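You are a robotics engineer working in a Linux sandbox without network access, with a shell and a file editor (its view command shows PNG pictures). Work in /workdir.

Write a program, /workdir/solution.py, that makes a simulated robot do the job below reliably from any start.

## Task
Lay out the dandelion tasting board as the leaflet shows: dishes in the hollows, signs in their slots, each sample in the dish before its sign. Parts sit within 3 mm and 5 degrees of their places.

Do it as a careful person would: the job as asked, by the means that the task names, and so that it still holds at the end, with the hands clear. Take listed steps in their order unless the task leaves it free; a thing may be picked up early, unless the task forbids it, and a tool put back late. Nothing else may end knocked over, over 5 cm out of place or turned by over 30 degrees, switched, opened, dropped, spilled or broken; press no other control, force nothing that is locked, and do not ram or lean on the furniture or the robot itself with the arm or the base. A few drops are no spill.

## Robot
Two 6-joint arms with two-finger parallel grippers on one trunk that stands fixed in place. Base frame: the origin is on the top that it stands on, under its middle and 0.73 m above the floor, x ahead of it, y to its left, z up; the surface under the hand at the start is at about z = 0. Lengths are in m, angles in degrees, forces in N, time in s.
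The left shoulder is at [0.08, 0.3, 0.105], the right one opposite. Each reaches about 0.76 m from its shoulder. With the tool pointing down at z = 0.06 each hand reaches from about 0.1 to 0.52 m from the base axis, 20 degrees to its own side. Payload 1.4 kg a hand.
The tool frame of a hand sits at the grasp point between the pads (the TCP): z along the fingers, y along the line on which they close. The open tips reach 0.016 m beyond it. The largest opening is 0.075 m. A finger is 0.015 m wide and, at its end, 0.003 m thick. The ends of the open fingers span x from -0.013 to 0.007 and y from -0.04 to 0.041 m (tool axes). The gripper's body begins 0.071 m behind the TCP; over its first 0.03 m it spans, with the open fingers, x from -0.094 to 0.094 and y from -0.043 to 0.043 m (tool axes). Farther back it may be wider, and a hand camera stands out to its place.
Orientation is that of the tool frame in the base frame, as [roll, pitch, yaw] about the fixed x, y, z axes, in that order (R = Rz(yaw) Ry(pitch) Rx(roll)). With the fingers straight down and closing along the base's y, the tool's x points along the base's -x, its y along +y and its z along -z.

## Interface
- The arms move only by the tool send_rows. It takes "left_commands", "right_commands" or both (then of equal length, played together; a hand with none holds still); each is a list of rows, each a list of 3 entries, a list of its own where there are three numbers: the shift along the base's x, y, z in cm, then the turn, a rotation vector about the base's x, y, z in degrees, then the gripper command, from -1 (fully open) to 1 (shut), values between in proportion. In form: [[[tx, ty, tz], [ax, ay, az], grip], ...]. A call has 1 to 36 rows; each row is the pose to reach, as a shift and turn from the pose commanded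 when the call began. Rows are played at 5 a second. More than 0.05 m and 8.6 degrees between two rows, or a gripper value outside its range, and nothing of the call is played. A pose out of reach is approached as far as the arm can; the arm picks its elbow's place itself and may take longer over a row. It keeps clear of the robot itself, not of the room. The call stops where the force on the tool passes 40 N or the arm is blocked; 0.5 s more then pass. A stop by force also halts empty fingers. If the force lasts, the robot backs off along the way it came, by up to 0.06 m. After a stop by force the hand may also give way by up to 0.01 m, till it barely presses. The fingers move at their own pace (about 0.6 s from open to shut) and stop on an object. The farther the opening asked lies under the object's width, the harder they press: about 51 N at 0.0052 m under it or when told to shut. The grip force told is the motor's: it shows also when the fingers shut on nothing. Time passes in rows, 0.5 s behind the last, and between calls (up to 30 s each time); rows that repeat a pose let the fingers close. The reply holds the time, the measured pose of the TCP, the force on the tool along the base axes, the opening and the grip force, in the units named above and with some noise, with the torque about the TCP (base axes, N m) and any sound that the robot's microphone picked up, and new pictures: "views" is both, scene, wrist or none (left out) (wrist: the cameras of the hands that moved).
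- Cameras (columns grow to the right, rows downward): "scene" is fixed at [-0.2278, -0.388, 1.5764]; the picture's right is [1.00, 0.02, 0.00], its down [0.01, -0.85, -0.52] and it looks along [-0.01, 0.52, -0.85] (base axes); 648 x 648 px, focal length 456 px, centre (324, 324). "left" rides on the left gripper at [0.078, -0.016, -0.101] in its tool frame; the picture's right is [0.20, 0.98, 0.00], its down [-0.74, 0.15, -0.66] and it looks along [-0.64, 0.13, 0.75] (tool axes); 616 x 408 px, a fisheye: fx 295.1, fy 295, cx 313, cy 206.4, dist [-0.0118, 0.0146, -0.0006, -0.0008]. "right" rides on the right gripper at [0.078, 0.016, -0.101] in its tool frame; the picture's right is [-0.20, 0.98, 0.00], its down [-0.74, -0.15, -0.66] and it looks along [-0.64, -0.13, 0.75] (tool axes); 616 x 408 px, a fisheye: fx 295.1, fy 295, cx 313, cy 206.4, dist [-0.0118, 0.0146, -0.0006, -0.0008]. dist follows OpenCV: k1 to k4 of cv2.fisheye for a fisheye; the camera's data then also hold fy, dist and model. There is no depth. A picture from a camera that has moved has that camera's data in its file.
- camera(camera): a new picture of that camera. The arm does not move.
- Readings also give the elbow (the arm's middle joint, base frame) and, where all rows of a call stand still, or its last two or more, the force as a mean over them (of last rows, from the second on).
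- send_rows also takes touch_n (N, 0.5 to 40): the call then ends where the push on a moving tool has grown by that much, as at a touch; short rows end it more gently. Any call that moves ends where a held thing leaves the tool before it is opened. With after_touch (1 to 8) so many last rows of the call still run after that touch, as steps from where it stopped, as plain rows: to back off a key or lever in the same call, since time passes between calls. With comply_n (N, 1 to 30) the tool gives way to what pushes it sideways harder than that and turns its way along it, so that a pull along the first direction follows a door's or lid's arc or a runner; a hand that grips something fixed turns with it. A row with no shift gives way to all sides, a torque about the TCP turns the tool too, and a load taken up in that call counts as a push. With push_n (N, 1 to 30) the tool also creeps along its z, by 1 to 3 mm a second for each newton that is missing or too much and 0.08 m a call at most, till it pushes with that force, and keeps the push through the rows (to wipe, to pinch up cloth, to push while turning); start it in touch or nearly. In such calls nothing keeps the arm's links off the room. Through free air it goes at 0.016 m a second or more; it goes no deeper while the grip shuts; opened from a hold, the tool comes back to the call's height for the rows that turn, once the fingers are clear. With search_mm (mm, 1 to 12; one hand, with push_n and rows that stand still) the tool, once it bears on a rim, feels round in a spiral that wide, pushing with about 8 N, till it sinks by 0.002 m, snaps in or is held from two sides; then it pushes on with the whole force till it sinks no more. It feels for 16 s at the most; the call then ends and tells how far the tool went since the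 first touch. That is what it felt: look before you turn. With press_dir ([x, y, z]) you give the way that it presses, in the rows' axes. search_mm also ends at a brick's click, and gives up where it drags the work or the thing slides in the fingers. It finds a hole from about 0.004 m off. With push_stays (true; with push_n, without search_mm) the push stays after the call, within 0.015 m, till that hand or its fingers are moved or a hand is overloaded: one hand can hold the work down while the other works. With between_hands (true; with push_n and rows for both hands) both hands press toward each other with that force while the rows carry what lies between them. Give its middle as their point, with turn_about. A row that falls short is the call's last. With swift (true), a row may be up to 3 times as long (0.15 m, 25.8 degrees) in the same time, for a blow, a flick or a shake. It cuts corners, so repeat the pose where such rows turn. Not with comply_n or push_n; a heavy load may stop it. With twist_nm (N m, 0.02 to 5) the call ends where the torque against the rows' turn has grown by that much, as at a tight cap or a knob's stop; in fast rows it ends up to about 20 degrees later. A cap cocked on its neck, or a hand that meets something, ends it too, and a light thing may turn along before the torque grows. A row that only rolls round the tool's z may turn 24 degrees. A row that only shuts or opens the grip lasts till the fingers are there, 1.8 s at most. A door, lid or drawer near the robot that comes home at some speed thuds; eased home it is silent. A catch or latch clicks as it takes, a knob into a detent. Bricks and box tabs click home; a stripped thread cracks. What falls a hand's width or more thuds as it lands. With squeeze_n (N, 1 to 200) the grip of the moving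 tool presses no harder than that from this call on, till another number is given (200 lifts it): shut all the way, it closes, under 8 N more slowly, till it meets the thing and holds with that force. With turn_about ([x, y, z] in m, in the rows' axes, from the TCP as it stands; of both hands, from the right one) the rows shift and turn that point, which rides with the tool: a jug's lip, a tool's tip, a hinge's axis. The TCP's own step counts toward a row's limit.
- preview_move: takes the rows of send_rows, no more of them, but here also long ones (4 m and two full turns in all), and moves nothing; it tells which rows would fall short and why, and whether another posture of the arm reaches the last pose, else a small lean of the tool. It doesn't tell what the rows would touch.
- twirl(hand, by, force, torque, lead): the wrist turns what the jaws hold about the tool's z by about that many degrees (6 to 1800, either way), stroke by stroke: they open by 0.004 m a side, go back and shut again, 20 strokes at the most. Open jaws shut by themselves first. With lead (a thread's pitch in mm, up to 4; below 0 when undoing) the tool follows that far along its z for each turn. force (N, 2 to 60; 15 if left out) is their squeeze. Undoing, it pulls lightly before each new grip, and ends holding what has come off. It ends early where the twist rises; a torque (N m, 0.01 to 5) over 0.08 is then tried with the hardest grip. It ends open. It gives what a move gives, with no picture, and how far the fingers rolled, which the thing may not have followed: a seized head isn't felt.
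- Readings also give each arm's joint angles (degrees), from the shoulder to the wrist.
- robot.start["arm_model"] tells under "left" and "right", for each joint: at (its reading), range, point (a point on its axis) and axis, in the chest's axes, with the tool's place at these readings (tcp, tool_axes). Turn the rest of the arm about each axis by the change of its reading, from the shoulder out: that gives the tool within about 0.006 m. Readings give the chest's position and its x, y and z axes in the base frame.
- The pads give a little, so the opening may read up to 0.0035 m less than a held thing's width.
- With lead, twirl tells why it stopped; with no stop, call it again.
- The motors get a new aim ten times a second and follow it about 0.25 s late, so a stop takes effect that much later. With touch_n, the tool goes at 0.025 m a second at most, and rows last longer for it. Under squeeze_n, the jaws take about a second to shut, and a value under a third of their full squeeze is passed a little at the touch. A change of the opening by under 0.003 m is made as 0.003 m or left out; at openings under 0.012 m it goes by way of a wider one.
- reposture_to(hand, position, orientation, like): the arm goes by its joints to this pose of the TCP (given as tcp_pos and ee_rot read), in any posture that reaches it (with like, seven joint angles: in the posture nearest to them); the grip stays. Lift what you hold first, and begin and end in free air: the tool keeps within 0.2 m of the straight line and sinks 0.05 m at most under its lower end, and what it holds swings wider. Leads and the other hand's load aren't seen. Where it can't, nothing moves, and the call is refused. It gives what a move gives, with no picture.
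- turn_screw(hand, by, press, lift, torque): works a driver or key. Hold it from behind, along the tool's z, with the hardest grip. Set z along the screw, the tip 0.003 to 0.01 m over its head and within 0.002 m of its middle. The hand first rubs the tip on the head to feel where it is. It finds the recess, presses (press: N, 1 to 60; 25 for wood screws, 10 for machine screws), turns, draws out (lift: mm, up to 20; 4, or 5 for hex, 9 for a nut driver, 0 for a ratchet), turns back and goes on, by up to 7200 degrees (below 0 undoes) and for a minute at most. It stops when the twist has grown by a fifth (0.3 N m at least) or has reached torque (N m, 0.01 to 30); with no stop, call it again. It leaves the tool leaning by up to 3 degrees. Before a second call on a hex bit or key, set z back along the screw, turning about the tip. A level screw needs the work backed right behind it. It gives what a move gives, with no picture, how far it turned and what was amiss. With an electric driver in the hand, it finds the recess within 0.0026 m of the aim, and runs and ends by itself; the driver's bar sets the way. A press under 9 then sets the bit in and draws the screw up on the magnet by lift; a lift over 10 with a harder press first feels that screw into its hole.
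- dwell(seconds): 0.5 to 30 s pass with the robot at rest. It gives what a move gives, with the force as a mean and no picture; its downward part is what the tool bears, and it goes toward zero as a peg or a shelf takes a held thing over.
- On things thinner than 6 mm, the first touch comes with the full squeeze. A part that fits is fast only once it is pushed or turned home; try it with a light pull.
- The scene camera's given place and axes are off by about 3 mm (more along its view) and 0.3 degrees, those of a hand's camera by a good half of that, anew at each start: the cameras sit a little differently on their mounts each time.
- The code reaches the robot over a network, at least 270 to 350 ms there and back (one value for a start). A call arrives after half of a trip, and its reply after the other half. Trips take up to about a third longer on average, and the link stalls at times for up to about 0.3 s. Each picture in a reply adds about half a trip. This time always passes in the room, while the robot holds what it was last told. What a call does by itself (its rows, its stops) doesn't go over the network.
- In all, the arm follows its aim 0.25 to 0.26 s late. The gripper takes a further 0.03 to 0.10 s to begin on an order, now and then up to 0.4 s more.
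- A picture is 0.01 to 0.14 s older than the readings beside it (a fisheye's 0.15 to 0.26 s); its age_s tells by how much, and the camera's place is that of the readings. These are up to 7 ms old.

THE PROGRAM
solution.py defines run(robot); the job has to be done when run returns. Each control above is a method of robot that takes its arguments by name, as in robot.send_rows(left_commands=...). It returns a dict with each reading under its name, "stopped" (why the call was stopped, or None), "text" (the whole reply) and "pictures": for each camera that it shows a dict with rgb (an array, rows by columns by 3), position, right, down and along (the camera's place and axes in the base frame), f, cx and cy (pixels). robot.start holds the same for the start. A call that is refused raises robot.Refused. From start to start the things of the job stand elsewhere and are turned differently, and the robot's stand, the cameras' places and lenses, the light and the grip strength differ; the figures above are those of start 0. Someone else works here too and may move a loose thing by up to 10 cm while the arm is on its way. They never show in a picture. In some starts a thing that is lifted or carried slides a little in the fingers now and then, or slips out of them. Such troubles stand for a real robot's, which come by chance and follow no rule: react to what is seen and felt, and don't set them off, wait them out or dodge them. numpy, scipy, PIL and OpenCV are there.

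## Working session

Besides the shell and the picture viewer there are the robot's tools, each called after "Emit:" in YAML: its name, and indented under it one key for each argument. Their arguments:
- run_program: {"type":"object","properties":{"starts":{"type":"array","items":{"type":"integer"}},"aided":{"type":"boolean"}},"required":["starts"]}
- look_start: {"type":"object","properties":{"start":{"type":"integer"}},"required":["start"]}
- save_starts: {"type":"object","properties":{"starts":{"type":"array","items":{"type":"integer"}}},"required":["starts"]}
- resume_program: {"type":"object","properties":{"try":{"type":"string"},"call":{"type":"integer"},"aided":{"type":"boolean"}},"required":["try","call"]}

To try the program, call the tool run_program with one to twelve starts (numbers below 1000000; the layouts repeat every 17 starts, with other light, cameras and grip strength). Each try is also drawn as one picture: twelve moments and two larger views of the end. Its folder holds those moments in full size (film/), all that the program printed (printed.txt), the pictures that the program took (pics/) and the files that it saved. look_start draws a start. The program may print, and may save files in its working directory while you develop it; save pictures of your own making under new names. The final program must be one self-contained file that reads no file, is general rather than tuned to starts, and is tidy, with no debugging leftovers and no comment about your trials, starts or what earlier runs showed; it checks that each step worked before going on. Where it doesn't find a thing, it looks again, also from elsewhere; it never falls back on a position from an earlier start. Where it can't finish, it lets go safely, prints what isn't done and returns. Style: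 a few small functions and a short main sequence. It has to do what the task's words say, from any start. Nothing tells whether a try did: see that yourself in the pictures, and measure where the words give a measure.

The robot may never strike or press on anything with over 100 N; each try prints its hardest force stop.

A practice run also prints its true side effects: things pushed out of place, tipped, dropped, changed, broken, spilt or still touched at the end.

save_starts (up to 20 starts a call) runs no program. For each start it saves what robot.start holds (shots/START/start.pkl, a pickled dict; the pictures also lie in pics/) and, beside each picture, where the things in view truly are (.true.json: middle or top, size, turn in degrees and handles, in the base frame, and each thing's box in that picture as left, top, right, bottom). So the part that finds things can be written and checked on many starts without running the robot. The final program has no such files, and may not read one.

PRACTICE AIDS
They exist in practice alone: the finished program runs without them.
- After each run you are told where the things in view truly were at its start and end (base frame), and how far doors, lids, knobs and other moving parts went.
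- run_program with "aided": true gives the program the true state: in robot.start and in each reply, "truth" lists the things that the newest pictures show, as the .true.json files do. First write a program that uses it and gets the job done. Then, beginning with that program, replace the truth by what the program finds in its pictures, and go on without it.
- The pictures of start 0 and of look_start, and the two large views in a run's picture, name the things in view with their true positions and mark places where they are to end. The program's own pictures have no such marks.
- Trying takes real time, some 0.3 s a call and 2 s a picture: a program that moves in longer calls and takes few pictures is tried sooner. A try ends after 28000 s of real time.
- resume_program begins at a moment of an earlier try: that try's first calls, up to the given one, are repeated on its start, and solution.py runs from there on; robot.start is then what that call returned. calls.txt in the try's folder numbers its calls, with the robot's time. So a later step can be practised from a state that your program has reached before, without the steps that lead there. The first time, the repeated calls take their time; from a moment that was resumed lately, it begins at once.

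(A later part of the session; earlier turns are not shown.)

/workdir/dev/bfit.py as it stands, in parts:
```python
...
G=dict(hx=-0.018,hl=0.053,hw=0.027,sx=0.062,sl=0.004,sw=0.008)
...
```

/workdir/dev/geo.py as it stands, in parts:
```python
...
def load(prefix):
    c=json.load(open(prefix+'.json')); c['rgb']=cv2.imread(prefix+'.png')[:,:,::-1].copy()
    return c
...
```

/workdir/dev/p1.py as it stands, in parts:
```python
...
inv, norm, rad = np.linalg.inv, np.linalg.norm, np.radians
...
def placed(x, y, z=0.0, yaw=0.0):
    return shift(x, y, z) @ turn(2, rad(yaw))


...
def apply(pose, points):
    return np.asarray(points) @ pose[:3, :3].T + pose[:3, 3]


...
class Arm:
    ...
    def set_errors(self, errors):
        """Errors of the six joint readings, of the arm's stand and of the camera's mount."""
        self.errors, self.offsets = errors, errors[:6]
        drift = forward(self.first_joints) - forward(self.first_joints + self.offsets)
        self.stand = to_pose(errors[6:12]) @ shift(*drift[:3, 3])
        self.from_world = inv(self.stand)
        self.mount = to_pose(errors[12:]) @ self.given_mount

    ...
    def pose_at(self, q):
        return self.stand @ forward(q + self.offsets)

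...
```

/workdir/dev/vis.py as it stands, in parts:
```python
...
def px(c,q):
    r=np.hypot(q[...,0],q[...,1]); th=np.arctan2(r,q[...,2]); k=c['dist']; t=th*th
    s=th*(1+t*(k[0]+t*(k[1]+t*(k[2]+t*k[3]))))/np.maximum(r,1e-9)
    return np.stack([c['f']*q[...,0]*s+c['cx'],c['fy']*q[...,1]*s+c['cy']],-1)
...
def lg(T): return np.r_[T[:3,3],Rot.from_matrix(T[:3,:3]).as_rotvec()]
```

View /workdir/dev/m.png

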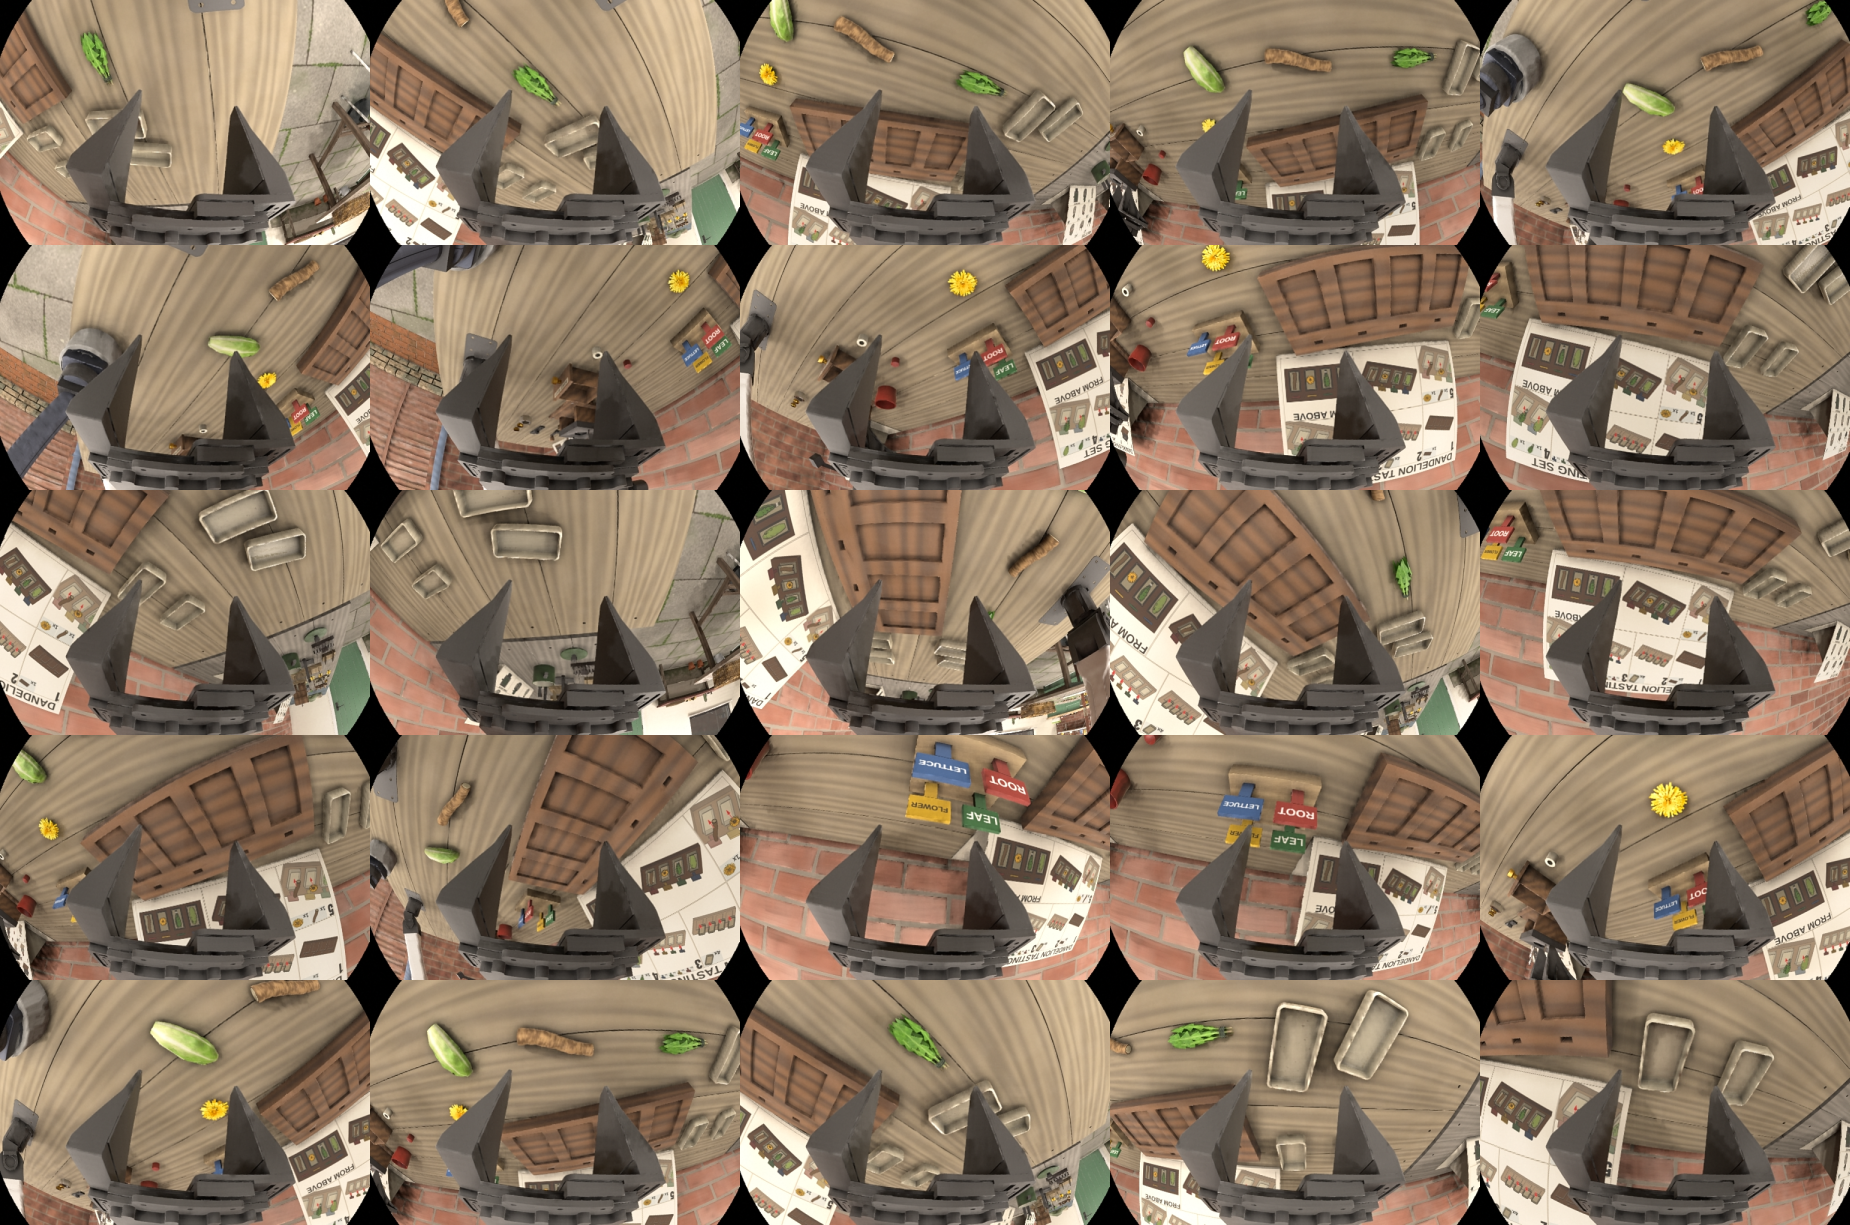

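Emit:
run_program:
  starts: [2,5,8,9,11,12,15,20]
  aided: true

```text
start 2: the program ran to its end; ended at 152 s after 60 calls; force stops 0; side effects: none; picture: runs/009_start2/film.png
truly, at the start (base frame, m): tasting board middle [0.418, 0.208, 0.013], turned -91.0 degrees; tasting dish middle [0.191, 0.443, 0.011], turned -115.0 degrees; lettuce sign middle [0.439, -0.09, 0.038], turned -100.0 degrees; lettuce heart middle [0.168, 0.025, 0.014], turned 33.0 degrees; tasting dish middle [0.29, 0.556, 0.011], turned -80.0 degrees; leaf sign middle [0.505, -0.04, 0.038], turned -100.0 degrees; dandelion leaf sprig middle [0.266, 0.282, 0.01], turned -107.0 degrees; tasting dish middle [0.404, 0.436, 0.011], turned -97.0 degrees; flower sign middle [0.494, -0.099, 0.038], turned -100.0 degrees; dandelion bloom middle [0.274, 0.066, 0.009], turned -85.0 degrees; tasting dish middle [0.439, 0.551, 0.011], turned -124.0 degrees; root sign middle [0.45, -0.031, 0.038], turned -100.0 degrees; root stick middle [0.209, 0.155, 0.01], turned 69.0 degrees; mill hopper middle [0.452, -0.355, 0.023], turned -90.0 degrees; spindle cap middle [0.377, -0.235, 0.009], turned -90.0 degrees; grounds drawer middle [0.298, -0.346, 0.024], turned -86.0 degrees
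truly, at the end (base frame, m): tasting board middle [0.418, 0.208, 0.013], turned -91.0 degrees; tasting dish middle [0.191, 0.443, 0.011], turned -115.0 degrees; lettuce sign middle [0.439, -0.09, 0.038], turned -100.0 degrees; lettuce heart middle [0.168, 0.025, 0.014], turned 33.0 degrees; tasting dish middle [0.29, 0.556, 0.011], turned -80.0 degrees; leaf sign middle [0.505, -0.04, 0.038], turned -100.0 degrees; dandelion leaf sprig middle [0.266, 0.282, 0.01], turned -107.0 degrees; tasting dish middle [0.404, 0.436, 0.011], turned -97.0 degrees; flower sign middle [0.494, -0.099, 0.038], turned -100.0 degrees; dandelion bloom middle [0.274, 0.066, 0.009], turned -85.0 degrees; tasting dish middle [0.439, 0.551, 0.011], turned -124.0 degrees; root sign middle [0.45, -0.031, 0.038], turned -100.0 degrees; root stick middle [0.209, 0.155, 0.01], turned 69.0 degrees; mill hopper middle [0.452, -0.355, 0.023], turned -90.0 degrees; spindle cap middle [0.377, -0.235, 0.009], turned -90.0 degrees; grounds drawer middle [0.298, -0.346, 0.024], turned -86.0 degrees
27 16

start 5: the program ran to its end; ended at 148 s after 59 calls; force stops 0; side effects: none; picture: runs/009_start5/film.png
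truly, at the start (base frame, m): tasting board middle [0.357, 0.357, 0.013], turned -92.0 degrees; tasting dish middle [0.191, 0.602, 0.011], turned -96.0 degrees; lettuce sign middle [0.431, 0.065, 0.038], turned -112.0 degrees; lettuce heart middle [0.344, 0.046, 0.014], turned -1.0 degrees; tasting dish middle [0.202, 0.698, 0.011], turned -80.0 degrees; leaf sign middle [0.506, 0.099, 0.038], turned -112.0 degrees; dandelion leaf sprig middle [0.159, 0.417, 0.01], turned -117.0 degrees; tasting dish middle [0.393, 0.587, 0.011], turned -82.0 degrees; flower sign middle [0.483, 0.044, 0.038], turned -112.0 degrees; dandelion bloom middle [0.337, 0.11, 0.009], turned -88.0 degrees; tasting dish middle [0.405, 0.686, 0.011], turned -123.0 degrees; root sign middle [0.454, 0.121, 0.038], turned -112.0 degrees; root stick middle [0.226, 0.339, 0.01], turned 89.0 degrees; mill hopper middle [0.402, -0.205, 0.023], turned -90.0 degrees; tasting leaflet middle [0.577, 0.383, 0.133], turned -90.0 degrees; grounds drawer middle [0.248, -0.196, 0.024], turned -86.0 degrees
truly, at the end (base frame, m): tasting board middle [0.357, 0.357, 0.013], turned -92.0 degrees; tasting dish middle [0.191, 0.602, 0.011], turned -96.0 degrees; lettuce heart middle [0.344, 0.046, 0.014], turned -1.0 degrees; tasting dish middle [0.202, 0.698, 0.011], turned -80.0 degrees; leaf sign middle [0.506, 0.099, 0.038], turned -112.0 degrees; dandelion leaf sprig middle [0.159, 0.417, 0.01], turned -117.0 degrees; tasting dish middle [0.393, 0.587, 0.011], turned -82.0 degrees; flower sign middle [0.483, 0.044, 0.038], turned -112.0 degrees; tasting dish middle [0.405, 0.686, 0.011], turned -123.0 degrees; root stick middle [0.226, 0.339, 0.01], turned 89.0 degrees; mill hopper middle [0.402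, -0.205, 0.023], turned -90.0 degrees; grounds drawer middle [0.248, -0.196, 0.024], turned -86.0 degrees; burr spindle middle [0.397, -0.505, 0.073], turned -90.0 degrees; spindle holder middle [0.397, -0.505, 0.01], turned -90.0 degrees; spindle cap middle [0.327, -0.085, 0.009], turned -90.0 degrees; ring burr middle [0.217, -0.505, 0.011], turned -80.0 degrees
skip tasting dish
26 20

start 8: the program ran to its end; ended at 129 s after 53 calls; force stops 0; side effects: none; picture: runs/009_start8/film.png
truly, at the start (base frame, m): tasting board middle [0.344, 0.172, 0.013], turned -92.0 degrees; tasting dish middle [0.248, 0.399, 0.011], turned -86.0 degrees; lettuce sign middle [0.438, -0.113, 0.038], turned -95.0 degrees; lettuce heart middle [0.146, -0.123, 0.014], turned -42.0 degrees; tasting dish middle [0.195, 0.507, 0.011], turned -105.0 degrees; leaf sign middle [0.499, -0.058, 0.038], turned -95.0 degrees; dandelion leaf sprig middle [0.143, 0.216, 0.01], turned -88.0 degrees; tasting dish middle [0.37, 0.399, 0.011], turned -93.0 degrees; flower sign middle [0.494, -0.118, 0.038], turned -95.0 degrees; dandelion bloom middle [0.291, -0.069, 0.009], turned -93.0 degrees; tasting dish middle [0.349, 0.51, 0.011], turned -82.0 degrees; root sign middle [0.443, -0.054, 0.038], turned -95.0 degrees; root stick middle [0.2, 0.059, 0.01], turned 86.0 degrees; spindle cap middle [0.327, -0.285, 0.009], turned -90.0 degrees; mill hopper middle [0.402, -0.405, 0.023], turned -90.0 degrees; tasting leaflet middle [0.564, 0.215, 0.133], turned -86.0 degrees
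truly, at the end (base frame, m): tasting board middle [0.344, 0.172, 0.013], turned -92.0 degrees; tasting dish middle [0.248, 0.399, 0.011], turned -86.0 degrees; lettuce sign middle [0.438, -0.113, 0.038], turned -95.0 degrees; lettuce heart middle [0.146, -0.123, 0.014], turned -42.0 degrees; tasting dish middle [0.195, 0.507, 0.011], turned -105.0 degrees; leaf sign middle [0.499, -0.058, 0.038], turned -95.0 degrees; dandelion leaf sprig middle [0.143, 0.216, 0.01], turned -88.0 degrees; tasting dish middle [0.37, 0.399, 0.011], turned -93.0 degrees; flower sign middle [0.494, -0.118, 0.038], turned -95.0 degrees; dandelion bloom middle [0.291, -0.069, 0.009], turned -93.0 degrees; tasting dish middle [0.349, 0.51, 0.011], turned -82.0 degrees; root sign middle [0.443, -0.054, 0.038], turned -95.0 degrees; root stick middle [0.2, 0.059, 0.01], turned 86.0 degrees; spindle cap middle [0.327, -0.285, 0.009], turned -90.0 degrees; mill hopper middle [0.402, -0.405, 0.023], turned -90.0 degrees; spacer collar middle [0.237, -0.285, 0.008], turned -90.0 degrees
skip cal
skip flower sign
25 18

start 9: the program ran to its end; ended at 155 s after 60 calls; force stops 0; side effects: none; picture: runs/009_start9/film.png
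truly, at the start (base frame, m): tasting board middle [0.414, 0.307, 0.013], turned -94.0 degrees; tasting dish middle [0.259, 0.535, 0.011], turned -90.0 degrees; lettuce sign middle [0.463, -0.018, 0.038], turned -57.0 degrees; tasting dish middle [0.248, 0.643, 0.011], turned -124.0 degrees; leaf sign middle [0.478, 0.063, 0.038], turned -57.0 degrees; dandelion leaf sprig middle [0.243, 0.418, 0.01], turned -105.0 degrees; tasting dish middle [0.463, 0.531, 0.011], turned -84.0 degrees; flower sign middle [0.51, 0.013, 0.038], turned -57.0 degrees; dandelion bloom middle [0.357, 0.031, 0.009], turned -111.0 degrees; tasting dish middle [0.432, 0.63, 0.011], turned -94.0 degrees; root sign middle [0.43, 0.033, 0.038], turned -57.0 degrees; root stick middle [0.246, 0.293, 0.01], turned 51.0 degrees; mill hopper middle [0.452, -0.255, 0.023], turned -90.0 degrees; grounds drawer middle [0.298, -0.246, 0.024], turned -86.0 degrees; spindle cap middle [0.377, -0.135, 0.009], turned -90.0 degrees; spacer collar middle [0.287, -0.135, 0.008], turned -90.0 degrees
truly, at the end (base frame, m): tasting board middle [0.414, 0.307, 0.013], turned -94.0 degrees; tasting dish middle [0.259, 0.535, 0.011], turned -90.0 degrees; lettuce sign middle [0.463, -0.018, 0.038], turned -57.0 degrees; lettuce heart middle [0.195, 0.146, 0.014], turned -31.0 degrees; tasting dish middle [0.248, 0.643, 0.011], turned -124.0 degrees; leaf sign middle [0.478, 0.063, 0.038], turned -57.0 degrees; dandelion leaf sprig middle [0.243, 0.418, 0.01], turned -105.0 degrees; tasting dish middle [0.463, 0.531, 0.011], turned -84.0 degrees; flower sign middle [0.51, 0.013, 0.038], turned -57.0 degrees; dandelion bloom middle [0.357, 0.031, 0.009], turned -111.0 degrees; tasting dish middle [0.432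, 0.63, 0.011], turned -94.0 degrees; root sign middle [0.43, 0.033, 0.038], turned -57.0 degrees; root stick middle [0.246, 0.293, 0.01], turned 51.0 degrees; mill hopper middle [0.452, -0.255, 0.023], turned -90.0 degrees; grounds drawer middle [0.298, -0.246, 0.024], turned -86.0 degrees; spindle cap middle [0.377, -0.135, 0.009], turned -90.0 degrees
skip flower sign
26 17

start 11: the program ran to its end; ended at 141 s after 55 calls; force stops 0; side effects: none; picture: runs/009_start11/film.png
truly, at the start (base frame, m): tasting board middle [0.399, 0.362, 0.013], turned -92.0 degrees; tasting dish middle [0.306, 0.596, 0.011], turned -82.0 degrees; lettuce sign middle [0.431, 0.032, 0.038], turned -65.0 degrees; lettuce heart middle [0.236, 0.042, 0.014], turned -12.0 degrees; tasting dish middle [0.303, 0.708, 0.011], turned -128.0 degrees; leaf sign middle [0.457, 0.11, 0.038], turned -65.0 degrees; dandelion leaf sprig middle [0.237, 0.459, 0.01], turned -120.0 degrees; tasting dish middle [0.433, 0.59, 0.011], turned -92.0 degrees; flower sign middle [0.482, 0.056, 0.038], turned -65.0 degrees; dandelion bloom middle [0.183, 0.162, 0.009], turned -73.0 degrees; tasting dish middle [0.551, 0.674, 0.011], turned -86.0 degrees; root sign middle [0.406, 0.087, 0.038], turned -65.0 degrees; root stick middle [0.248, 0.248, 0.01], turned 88.0 degrees; mill hopper middle [0.452, -0.205, 0.023], turned -90.0 degrees; grounds drawer middle [0.298, -0.196, 0.024], turned -86.0 degrees; burr spindle middle [0.447, -0.505, 0.073], turned -90.0 degrees
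truly, at the end (base frame, m): tasting board middle [0.399, 0.362, 0.013], turned -92.0 degrees; tasting dish middle [0.306, 0.596, 0.011], turned -82.0 degrees; lettuce sign middle [0.431, 0.032, 0.038], turned -65.0 degrees; lettuce heart middle [0.236, 0.042, 0.014], turned -12.0 degrees; tasting dish middle [0.303, 0.708, 0.011], turned -128.0 degrees; leaf sign middle [0.457, 0.11, 0.038], turned -65.0 degrees; dandelion leaf sprig middle [0.237, 0.459, 0.01], turned -120.0 degrees; tasting dish middle [0.433, 0.59, 0.011], turned -92.0 degrees; flower sign middle [0.482, 0.056, 0.038], turned -65.0 degrees; dandelion bloom middle [0.183, 0.162, 0.009], turned -73.0 degrees; tasting dish middle [0.551, 0.674, 0.011], turned -86.0 degrees; root sign middle [0.406, 0.087, 0.038], turned -65.0 degrees; root stick middle [0.248, 0.248, 0.01], turned 88.0 degrees; mill hopper middle [0.452, -0.205, 0.023], turned -90.0 degrees; grounds drawer middle [0.298, -0.196, 0.024], turned -86.0 degrees; burr spindle middle [0.447, -0.505, 0.073], turned -90.0 degrees
skip tasting dish
skip tasting dish
25 20

start 12: the program ran to its end; ended at 128 s after 55 calls; force stops 0; side effects: none; picture: runs/009_start12/film.png
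truly, at the start (base frame, m): tasting board middle [0.385, 0.225, 0.013], turned -91.0 degrees; tasting dish middle [0.188, 0.427, 0.011], turned -53.0 degrees; lettuce sign middle [0.493, -0.112, 0.038], turned -70.0 degrees; lettuce heart middle [0.157, 0.04, 0.014], turned 19.0 degrees; tasting dish middle [0.302, 0.527, 0.011], turned -83.0 degrees; leaf sign middle [0.525, -0.036, 0.038], turned -70.0 degrees; dandelion leaf sprig middle [0.254, 0.285, 0.01], turned -94.0 degrees; tasting dish middle [0.415, 0.443, 0.011], turned -90.0 degrees; flower sign middle [0.545, -0.092, 0.038], turned -70.0 degrees; dandelion bloom middle [0.284, -0.001, 0.009], turned -57.0 degrees; tasting dish middle [0.449, 0.521, 0.011], turned -97.0 degrees; root sign middle [0.472, -0.055, 0.038], turned -70.0 degrees; root stick middle [0.214, 0.155, 0.01], turned 103.0 degrees; mill hopper middle [0.452, -0.355, 0.023], turned -90.0 degrees; spindle cap middle [0.377, -0.235, 0.009], turned -90.0 degrees; grounds drawer middle [0.298, -0.346, 0.024], turned -86.0 degrees
truly, at the end (base frame, m): tasting board middle [0.385, 0.225, 0.013], turned -91.0 degrees; tasting dish middle [0.188, 0.427, 0.011], turned -53.0 degrees; lettuce sign middle [0.493, -0.112, 0.038], turned -70.0 degrees; lettuce heart middle [0.157, 0.04, 0.014], turned 19.0 degrees; tasting dish middle [0.302, 0.527, 0.011], turned -83.0 degrees; leaf sign middle [0.525, -0.036, 0.038], turned -70.0 degrees; dandelion leaf sprig middle [0.254, 0.285, 0.01], turned -94.0 degrees; tasting dish middle [0.415, 0.443, 0.011], turned -90.0 degrees; flower sign middle [0.545, -0.092, 0.038], turned -70.0 degrees; dandelion bloom middle [0.284, -0.001, 0.009], turned -57.0 degrees; tasting dish middle [0.449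, 0.521, 0.011], turned -97.0 degrees; root sign middle [0.472, -0.055, 0.038], turned -70.0 degrees; root stick middle [0.214, 0.155, 0.01], turned 103.0 degrees; mill hopper middle [0.452, -0.355, 0.023], turned -90.0 degrees; spindle cap middle [0.377, -0.235, 0.009], turned -90.0 degrees; grounds drawer middle [0.298, -0.346, 0.024], turned -86.0 degrees
skip flower sign
skip root sign
25 16

start 15: the program ran to its end; ended at 154 s after 60 calls; force stops 0; side effects: none; picture: runs/009_start15/film.png
truly, at the start (base frame, m): tasting board middle [0.393, 0.376, 0.013], turned -90.0 degrees; tasting dish middle [0.178, 0.565, 0.011], turned -84.0 degrees; lettuce sign middle [0.432, 0.022, 0.038], turned -70.0 degrees; lettuce heart middle [0.291, 0.035, 0.014], turned 26.0 degrees; tasting dish middle [0.294, 0.655, 0.011], turned -106.0 degrees; leaf sign middle [0.464, 0.098, 0.038], turned -70.0 degrees; dandelion leaf sprig middle [0.19, 0.424, 0.01], turned -52.0 degrees; tasting dish middle [0.464, 0.606, 0.011], turned -83.0 degrees; flower sign middle [0.485, 0.042, 0.038], turned -70.0 degrees; dandelion bloom middle [0.284, 0.12, 0.009], turned -122.0 degrees; tasting dish middle [0.516, 0.71, 0.011], turned -58.0 degrees; root sign middle [0.412, 0.079, 0.038], turned -70.0 degrees; root stick middle [0.261, 0.323, 0.01], turned 83.0 degrees; mill hopper middle [0.452, -0.205, 0.023], turned -90.0 degrees; grounds drawer middle [0.298, -0.196, 0.024], turned -86.0 degrees; burr spindle middle [0.447, -0.505, 0.073], turned -90.0 degrees
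truly, at the end (base frame, m): tasting board middle [0.393, 0.376, 0.013], turned -90.0 degrees; tasting dish middle [0.178, 0.565, 0.011], turned -84.0 degrees; lettuce sign middle [0.432, 0.022, 0.038], turned -70.0 degrees; lettuce heart middle [0.291, 0.035, 0.014], turned 26.0 degrees; tasting dish middle [0.294, 0.655, 0.011], turned -106.0 degrees; leaf sign middle [0.464, 0.098, 0.038], turned -70.0 degrees; dandelion leaf sprig middle [0.19, 0.424, 0.01], turned -52.0 degrees; tasting dish middle [0.464, 0.606, 0.011], turned -83.0 degrees; flower sign middle [0.485, 0.042, 0.038], turned -70.0 degrees; dandelion bloom middle [0.284, 0.12, 0.009], turned -122.0 degrees; tasting dish middle [0.516, 0.71, 0.011], turned -58.0 degrees; root sign middle [0.412, 0.079, 0.038], turned -70.0 degrees; root stick middle [0.261, 0.323, 0.01], turned 83.0 degrees; mill hopper middle [0.452, -0.205, 0.023], turned -90.0 degrees; grounds drawer middle [0.298, -0.196, 0.024], turned -86.0 degrees; burr spindle middle [0.447, -0.505, 0.073], turned -90.0 degrees
27 18

start 20: the program ran to its end; ended at 151 s after 59 calls; force stops 0; side effects: none; picture: runs/009_start20/film.png
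truly, at the start (base frame, m): tasting board middle [0.362, 0.366, 0.013], turned -94.0 degrees; tasting dish middle [0.232, 0.602, 0.011], turned -96.0 degrees; lettuce sign middle [0.383, 0.054, 0.038], turned -74.0 degrees; lettuce heart middle [0.261, 0.032, 0.014], turned -35.0 degrees; tasting dish middle [0.17, 0.705, 0.011], turned -58.0 degrees; leaf sign middle [0.42, 0.127, 0.038], turned -74.0 degrees; dandelion leaf sprig middle [0.177, 0.386, 0.01], turned -57.0 degrees; tasting dish middle [0.395, 0.599, 0.011], turned -90.0 degrees; flower sign middle [0.436, 0.069, 0.038], turned -74.0 degrees; dandelion bloom middle [0.134, 0.165, 0.009], turned -86.0 degrees; tasting dish middle [0.432, 0.681, 0.011], turned -80.0 degrees; root sign middle [0.366, 0.111, 0.038], turned -74.0 degrees; root stick middle [0.201, 0.227, 0.01], turned 82.0 degrees; mill hopper middle [0.402, -0.205, 0.023], turned -90.0 degrees; tasting leaflet middle [0.578, 0.371, 0.133], turned -91.0 degrees; grounds drawer middle [0.248, -0.196, 0.024], turned -86.0 degrees
truly, at the end (base frame, m): tasting board middle [0.362, 0.366, 0.013], turned -94.0 degrees; tasting dish middle [0.232, 0.602, 0.011], turned -96.0 degrees; lettuce sign middle [0.383, 0.054, 0.038], turned -74.0 degrees; lettuce heart middle [0.261, 0.032, 0.014], turned -35.0 degrees; tasting dish middle [0.17, 0.705, 0.011], turned -58.0 degrees; leaf sign middle [0.42, 0.127, 0.038], turned -74.0 degrees; tasting dish middle [0.395, 0.599, 0.011], turned -90.0 degrees; flower sign middle [0.436, 0.069, 0.038], turned -74.0 degrees; dandelion bloom middle [0.134, 0.165, 0.009], turned -86.0 degrees; tasting dish middle [0.432, 0.681, 0.011], turned -80.0 degrees; root sign middle [0.366, 0.111, 0.038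], turned -74.0 degrees; root stick middle [0.201, 0.227, 0.01], turned 82.0 degrees; mill hopper middle [0.402, -0.205, 0.023], turned -90.0 degrees; grounds drawer middle [0.248, -0.196, 0.024], turned -86.0 degrees; burr spindle middle [0.397, -0.505, 0.073], turned -90.0 degrees; spindle holder middle [0.397, -0.505, 0.01], turned -90.0 degrees
27 20
```

```bash
cd /workdir/dev; cat > t7.py <<'E'
# offline truth-based calibration of the survey data sets + colour statistics
import bfit, pickle, glob, sys
from bfit import G,fit as ofit,prep,ex,lg,px,app
exec(open('p1.py').read())
G.update(hw=0.0273,sl=0.0035,sw=0.0075,sx=0.0616)
class A(Arm):
    def __init__(s,D): s.first_joints=D['first']; s.given_mount=D['mount']; s.set_errors(np.zeros(18))
for p in sorted(glob.glob('../runs/00[89]_*/data.pkl')):
    D=pickle.load(open(p,'rb')); a=A(D); t=[t for t in D['truth'] if t['name']=='tasting board'][0]; B=placed(*t['centre'][:2],.026,t['yaw']+90)
    sig=np.r_[rad([.5,.5,.7,3,2,2]),[.003]*3,rad([.3,.5,.3]),[.002]*3,rad([.3,.3,.3])]
    S=[s for s in D['shots'] if s['tag'] in('cal','out','in')]
    def cam(x,s): a.set_errors(x); return a.pose_at(s['q'])@a.mount
    best=None
    for j4 in (-3,0,3):
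      for j5 in (-3,0,3):
        x=np.zeros(18); x[3]=rad(j4); x[4]=rad(j5); n=0; M=[]
        for s in S[12:]:
            try: CO,r,H,m=ofit(s['view'],inv(cam(x,s))@B,(20,12,6,3,2))
            except Exception: continue
            if (np.abs(r)<1).sum()>170: M.append((s,CO,H)); n+=(np.abs(r)<1).sum()
        if best is None or n>best[0]: best=(n,x,M)
    _,x,M=best
    for k in range(3):
        if k:
            M=[]
            for s in S:
                try: CO,r,H,m=ofit(s['view'],inv(cam(x,s))@B,(8,6,4,3,2))
                except Exception: continue
                if (np.abs(r)<1).sum()>170: M.append((s,CO,H))
        W=[np.linalg.cholesky(inv(inv(H/10)+np.diag([4e-4**2]*3+[rad(.15)**2]*3))).T for s,CO,H in M]
        x=least_squares(lambda x:np.r_[np.ravel([w@lg(inv(CO)@inv(cam(x,s))@B) for (s,CO,H),w in zip(M,W)]),x/sig],x,loss='soft_l1',x_scale=sig).x
    print(p[8:20],len(M),'q',np.degrees(x[:6]).round(1),'st',(x[6:9]*1000).round(1),np.degrees(x[9:12]).round(1),'mt',(x[12:15]*1000).round(1),np.degrees(x[15:]).round(1))
    D['errors']=x
    for s in D['shots']:
        for k in('lum','red','free'): s['view'].pop(k,None)
    pickle.dump(D,open('ds%s.pkl'%p.split('start')[1].split('/')[0],'wb'))
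E
time python3 t7.py
cat > t8.py <<'E'
import pickle,glob
from vis import px
exec(open('p1.py').read())
np.set_printoptions(precision=2,suppress=True,linewidth=200)
class A(Arm):
    def __init__(s,D): s.first_joints=D['first']; s.given_mount=D['mount']; s.set_errors(D['errors'])
R={}
for p in sorted(glob.glob('ds*.pkl')):
    D=pickle.load(open(p,'rb')); a=A(D); C={}
    def add(k,s,P):
        cam=a.pose_at(s['q'])@a.mount; u=px(s['view'],apply(inv(cam),P)).round().astype(int)
        u=u[(u[:,1]>5)&(u[:,1]<145)&(u[:,0]>90)&(u[:,0]<530)]
        f=cv2.GaussianBlur(s['view']['rgb'].astype(np.float32),(0,0),.7)[u[:,1],u[:,0]]+4
        C.setdefault(k,[]).append(np.c_[np.log(f[:,0]/f[:,1]),np.log(f[:,2]/f[:,1]),f.mean(1)])
    g=lambda x,y,z:np.array(list(itertools.product(x,y,z)))
    L=np.linspace
    for s in D['shots']:
        add('table',s,g(L(.12,.3,20),L(0,.6,40),[0]))
        f=s['view']['rgb'][360:400,220:400].reshape(-1,3)[::20]+4.; C.setdefault('grip',[]).append(np.c_[np.log(f[:,0]/f[:,1]),np.log(f[:,2]/f[:,1]),f.mean(1)])
        for t in D['truth']:
            n=t['name']; T=placed(*t['centre'][:2],0,t['yaw'])
            P={'tasting board':g(L(-.16,.16,30),L(-.075,.075,15),[.026]),'tasting dish':g([-.0247,.0247],L(-.04,.04,20),[.022]),'lettuce heart':g(L(-.036,.036,20),L(-.006,.006,5),[.016]),'root stick':g(L(-.036,.036,20),L(-.004,.004,5),[.01]),'dandelion leaf sprig':g(L(-.02,.036,20),L(-.005,.005,5),[.012]),'dandelion bloom':g(L(-.012,.012,9),L(-.012,.012,9),[.012])}.get(n)
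            if n.endswith('sign'): P=g(L(-.019,.019,20),[0],[.047,.066])
            if P is not None: add(n,s,apply(T,P))
            if n=='root sign': add('holder',s,apply(placed(*t['centre'][:2],0,t['yaw']+90),g([-.012],L(-.08,.02,20),[.02])))
    C={k:np.vstack(v) for k,v in C.items()}; tb=np.median(C['table'],0); print(p,'table',tb,'grip',np.median(C['grip'],0))
    for k,v in C.items():
        if len(v): R.setdefault(k,[]).append(np.c_[v[:,:2]-tb[:2],v[:,2]/tb[2]])
for k,v in R.items():
    m=np.array([np.median(a,0) for a in v]); al=np.vstack(v)
    print(k.ljust(21),'med',m.mean(0),'sd',m.std(0),'u',np.percentile(al[:,0],[10,90]),'v',np.percentile(al[:,1],[10,90]))
im=np.zeros((900,900,3),np.uint8)
cols=np.random.default_rng(3).integers(70,255,(20,3))
for (k,v),c in zip(R.items(),cols):
    al=np.vstack(v); al=al[np.random.permutation(len(al))[:2500]]; u=np.clip((al[:,:2]*[280,-280]+[450,300]).astype(int),0,899); im[u[:,1],u[:,0]]=c
    m=np.median(al[:,:2],0)*[280,-280]+[450,300]; cv2.putText(im,k.split()[-1] if 'sign' not in k else k,tuple(m.astype(int)),0,.4,(255,255,255))
cv2.imwrite('m.png',im)
E
python3 t8.py
```

```text
008_start0/d 13 q [ 0.1  0.2 -0.5 -0.5  1.9 -0.2] st [ 0.   0.3 -3. ] [-0.1 -0.4 -0. ] mt [ 0.9 -1.1 -2.4] [-0.2 -0.3  0. ]
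009_start11/ 13 q [-0.5  0.8 -0.7  0.8 -1.2  2.3] st [ 2.1 -0.  -6.9] [ 0.2 -0.6  0. ] mt [ 0.2  0.  -6.2] [-0.2 -0.3 -0. ]
009_start12/ 13 q [ 0.1  0.6 -0.6  3.5  3.1  1. ] st [ -0.5 -13.7  -3.9] [-0.2 -0.6 -0.1] mt [ 1.7 -1.1 -4.4] [-0.1  0.  -0. ]
009_start15/ 13 q [ 0.   0.8 -0.2 -1.2  0.2 -0.9] st [ 1.6  0.4 -6. ] [-0.1 -0.8 -0.1] mt [ 0.1  0.  -3.7] [-0.  -0.1  0. ]
009_start2/d 13 q [-0.3  0.1 -0.3 -1.2 -0.2  0.5] st [ 0.6  0.3 -2.4] [ 0.1 -0.1  0.1] mt [-1.6  0.9 -3.2] [-0.  -0.2 -0. ]
009_start20/ 14 q [-0.3  0.4 -0.6  3.6 -0.5  1.1] st [ 1.5  0.1 -6.3] [ 0.2 -0.5  0. ] mt [ 2.3 -1.8 -6.3] [-0.2 -0.2  0. ]
009_start5/d 12 q [-0.2  0.9 -0.8  1.4 -1.7 -0.4] st [ 1.1 -0.2 -6.7] [ 0.1 -0.6  0. ] mt [-1.8  1.8 -3. ] [-0.  -0.2 -0. ]
009_start8/d 12 q [ 0.4  0.3 -0.3  2.2  2.4 -4.4] st [ 0.1  1.9 -5.1] [ 0.1 -0.5  0. ] mt [ 2.7 -1.3 -3. ] [ 0.  -0.1  0.1]
009_start9/d 13 q [-0.4  0.8 -0.1 -0.9  0.1  4.5] st [ 2.8  0.3 -8.8] [ 0.1 -1.   0. ] mt [ 1.7 -0.7 -2.5] [-0.2 -0.2 -0. ]
ds0.pkl table [  0.14  -0.21 140.43] grip [ 0.07 -0.07 84.33]
ds11.pkl table [  0.11  -0.21 141.63] grip [ 0.03 -0.06 95.  ]
ds12.pkl table [  0.06  -0.16 126.3 ] grip [-0.01 -0.01 64.5 ]
ds15.pkl table [  0.06  -0.16 111.03] grip [-0.01  0.   69.67]
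ds2.pkl table [  0.17  -0.26 117.25] grip [ 0.1  -0.11 67.33]
ds20.pkl table [  0.15  -0.21 120.65] grip [ 0.09 -0.05 77.  ]
ds5.pkl table [ 0.13 -0.2  99.78] grip [ 0.06 -0.05 61.  ]
ds8.pkl table [  0.11  -0.21 102.75] grip [ 0.04 -0.06 60.67]
ds9.pkl table [  0.08  -0.12 115.32] grip [ 0.01  0.03 70.33]
table                 med [-0.  0.  1.] sd [0. 0. 0.] u [-0.02  0.02] v [-0.06  0.02]
grip                  med [-0.07  0.15  0.6 ] sd [0.   0.   0.04] u [-0.09 -0.04] v [0.12 0.17]
tasting board         med [ 0.14 -0.04  0.78] sd [0.   0.   0.03] u [0.12 0.17] v [-0.08 -0.  ]
tasting dish          med [-0.04  0.04  1.21] sd [0.   0.   0.05] u [-0.05 -0.02] v [0.02 0.06]
lettuce sign          med [-0.39  0.53  0.77] sd [0.01 0.01 0.08] u [-0.41 -0.36] v [0.5  0.54]
lettuce heart         med [-0.18 -0.25  1.39] sd [0.02 0.04 0.06] u [-0.31 -0.11] v [-0.65 -0.02]
leaf sign             med [-0.48 -0.23  0.61] sd [0.02 0.02 0.11] u [-0.52 -0.3 ] v [-0.27 -0.06]
dandelion leaf sprig  med [-0.41 -0.56  0.87] sd [0.01 0.03 0.03] u [-0.47 -0.35] v [-0.73 -0.43]
flower sign           med [ 0.13 -0.96  0.88] sd [0.01 0.02 0.12] u [0.12 0.14] v [-1.03 -0.9 ]
dandelion bloom       med [ 0.09 -1.77  1.24] sd [0.05 0.66 0.05] u [-0.03  0.2 ] v [-2.91 -0.76]
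root sign             med [0.65 0.06 0.77] sd [0.03 0.01 0.06] u [0.27 0.68] v [0.05 0.11]
holder                med [ 0.04 -0.06  1.12] sd [0.   0.   0.04] u [0.03 0.05] v [-0.08 -0.05]
root stick            med [ 0.13 -0.16  0.93] sd [0.   0.   0.05] u [0.11 0.15] v [-0.18 -0.14]
real	0m52.076s
user	0m51.047s
sys	0m0.539s
```

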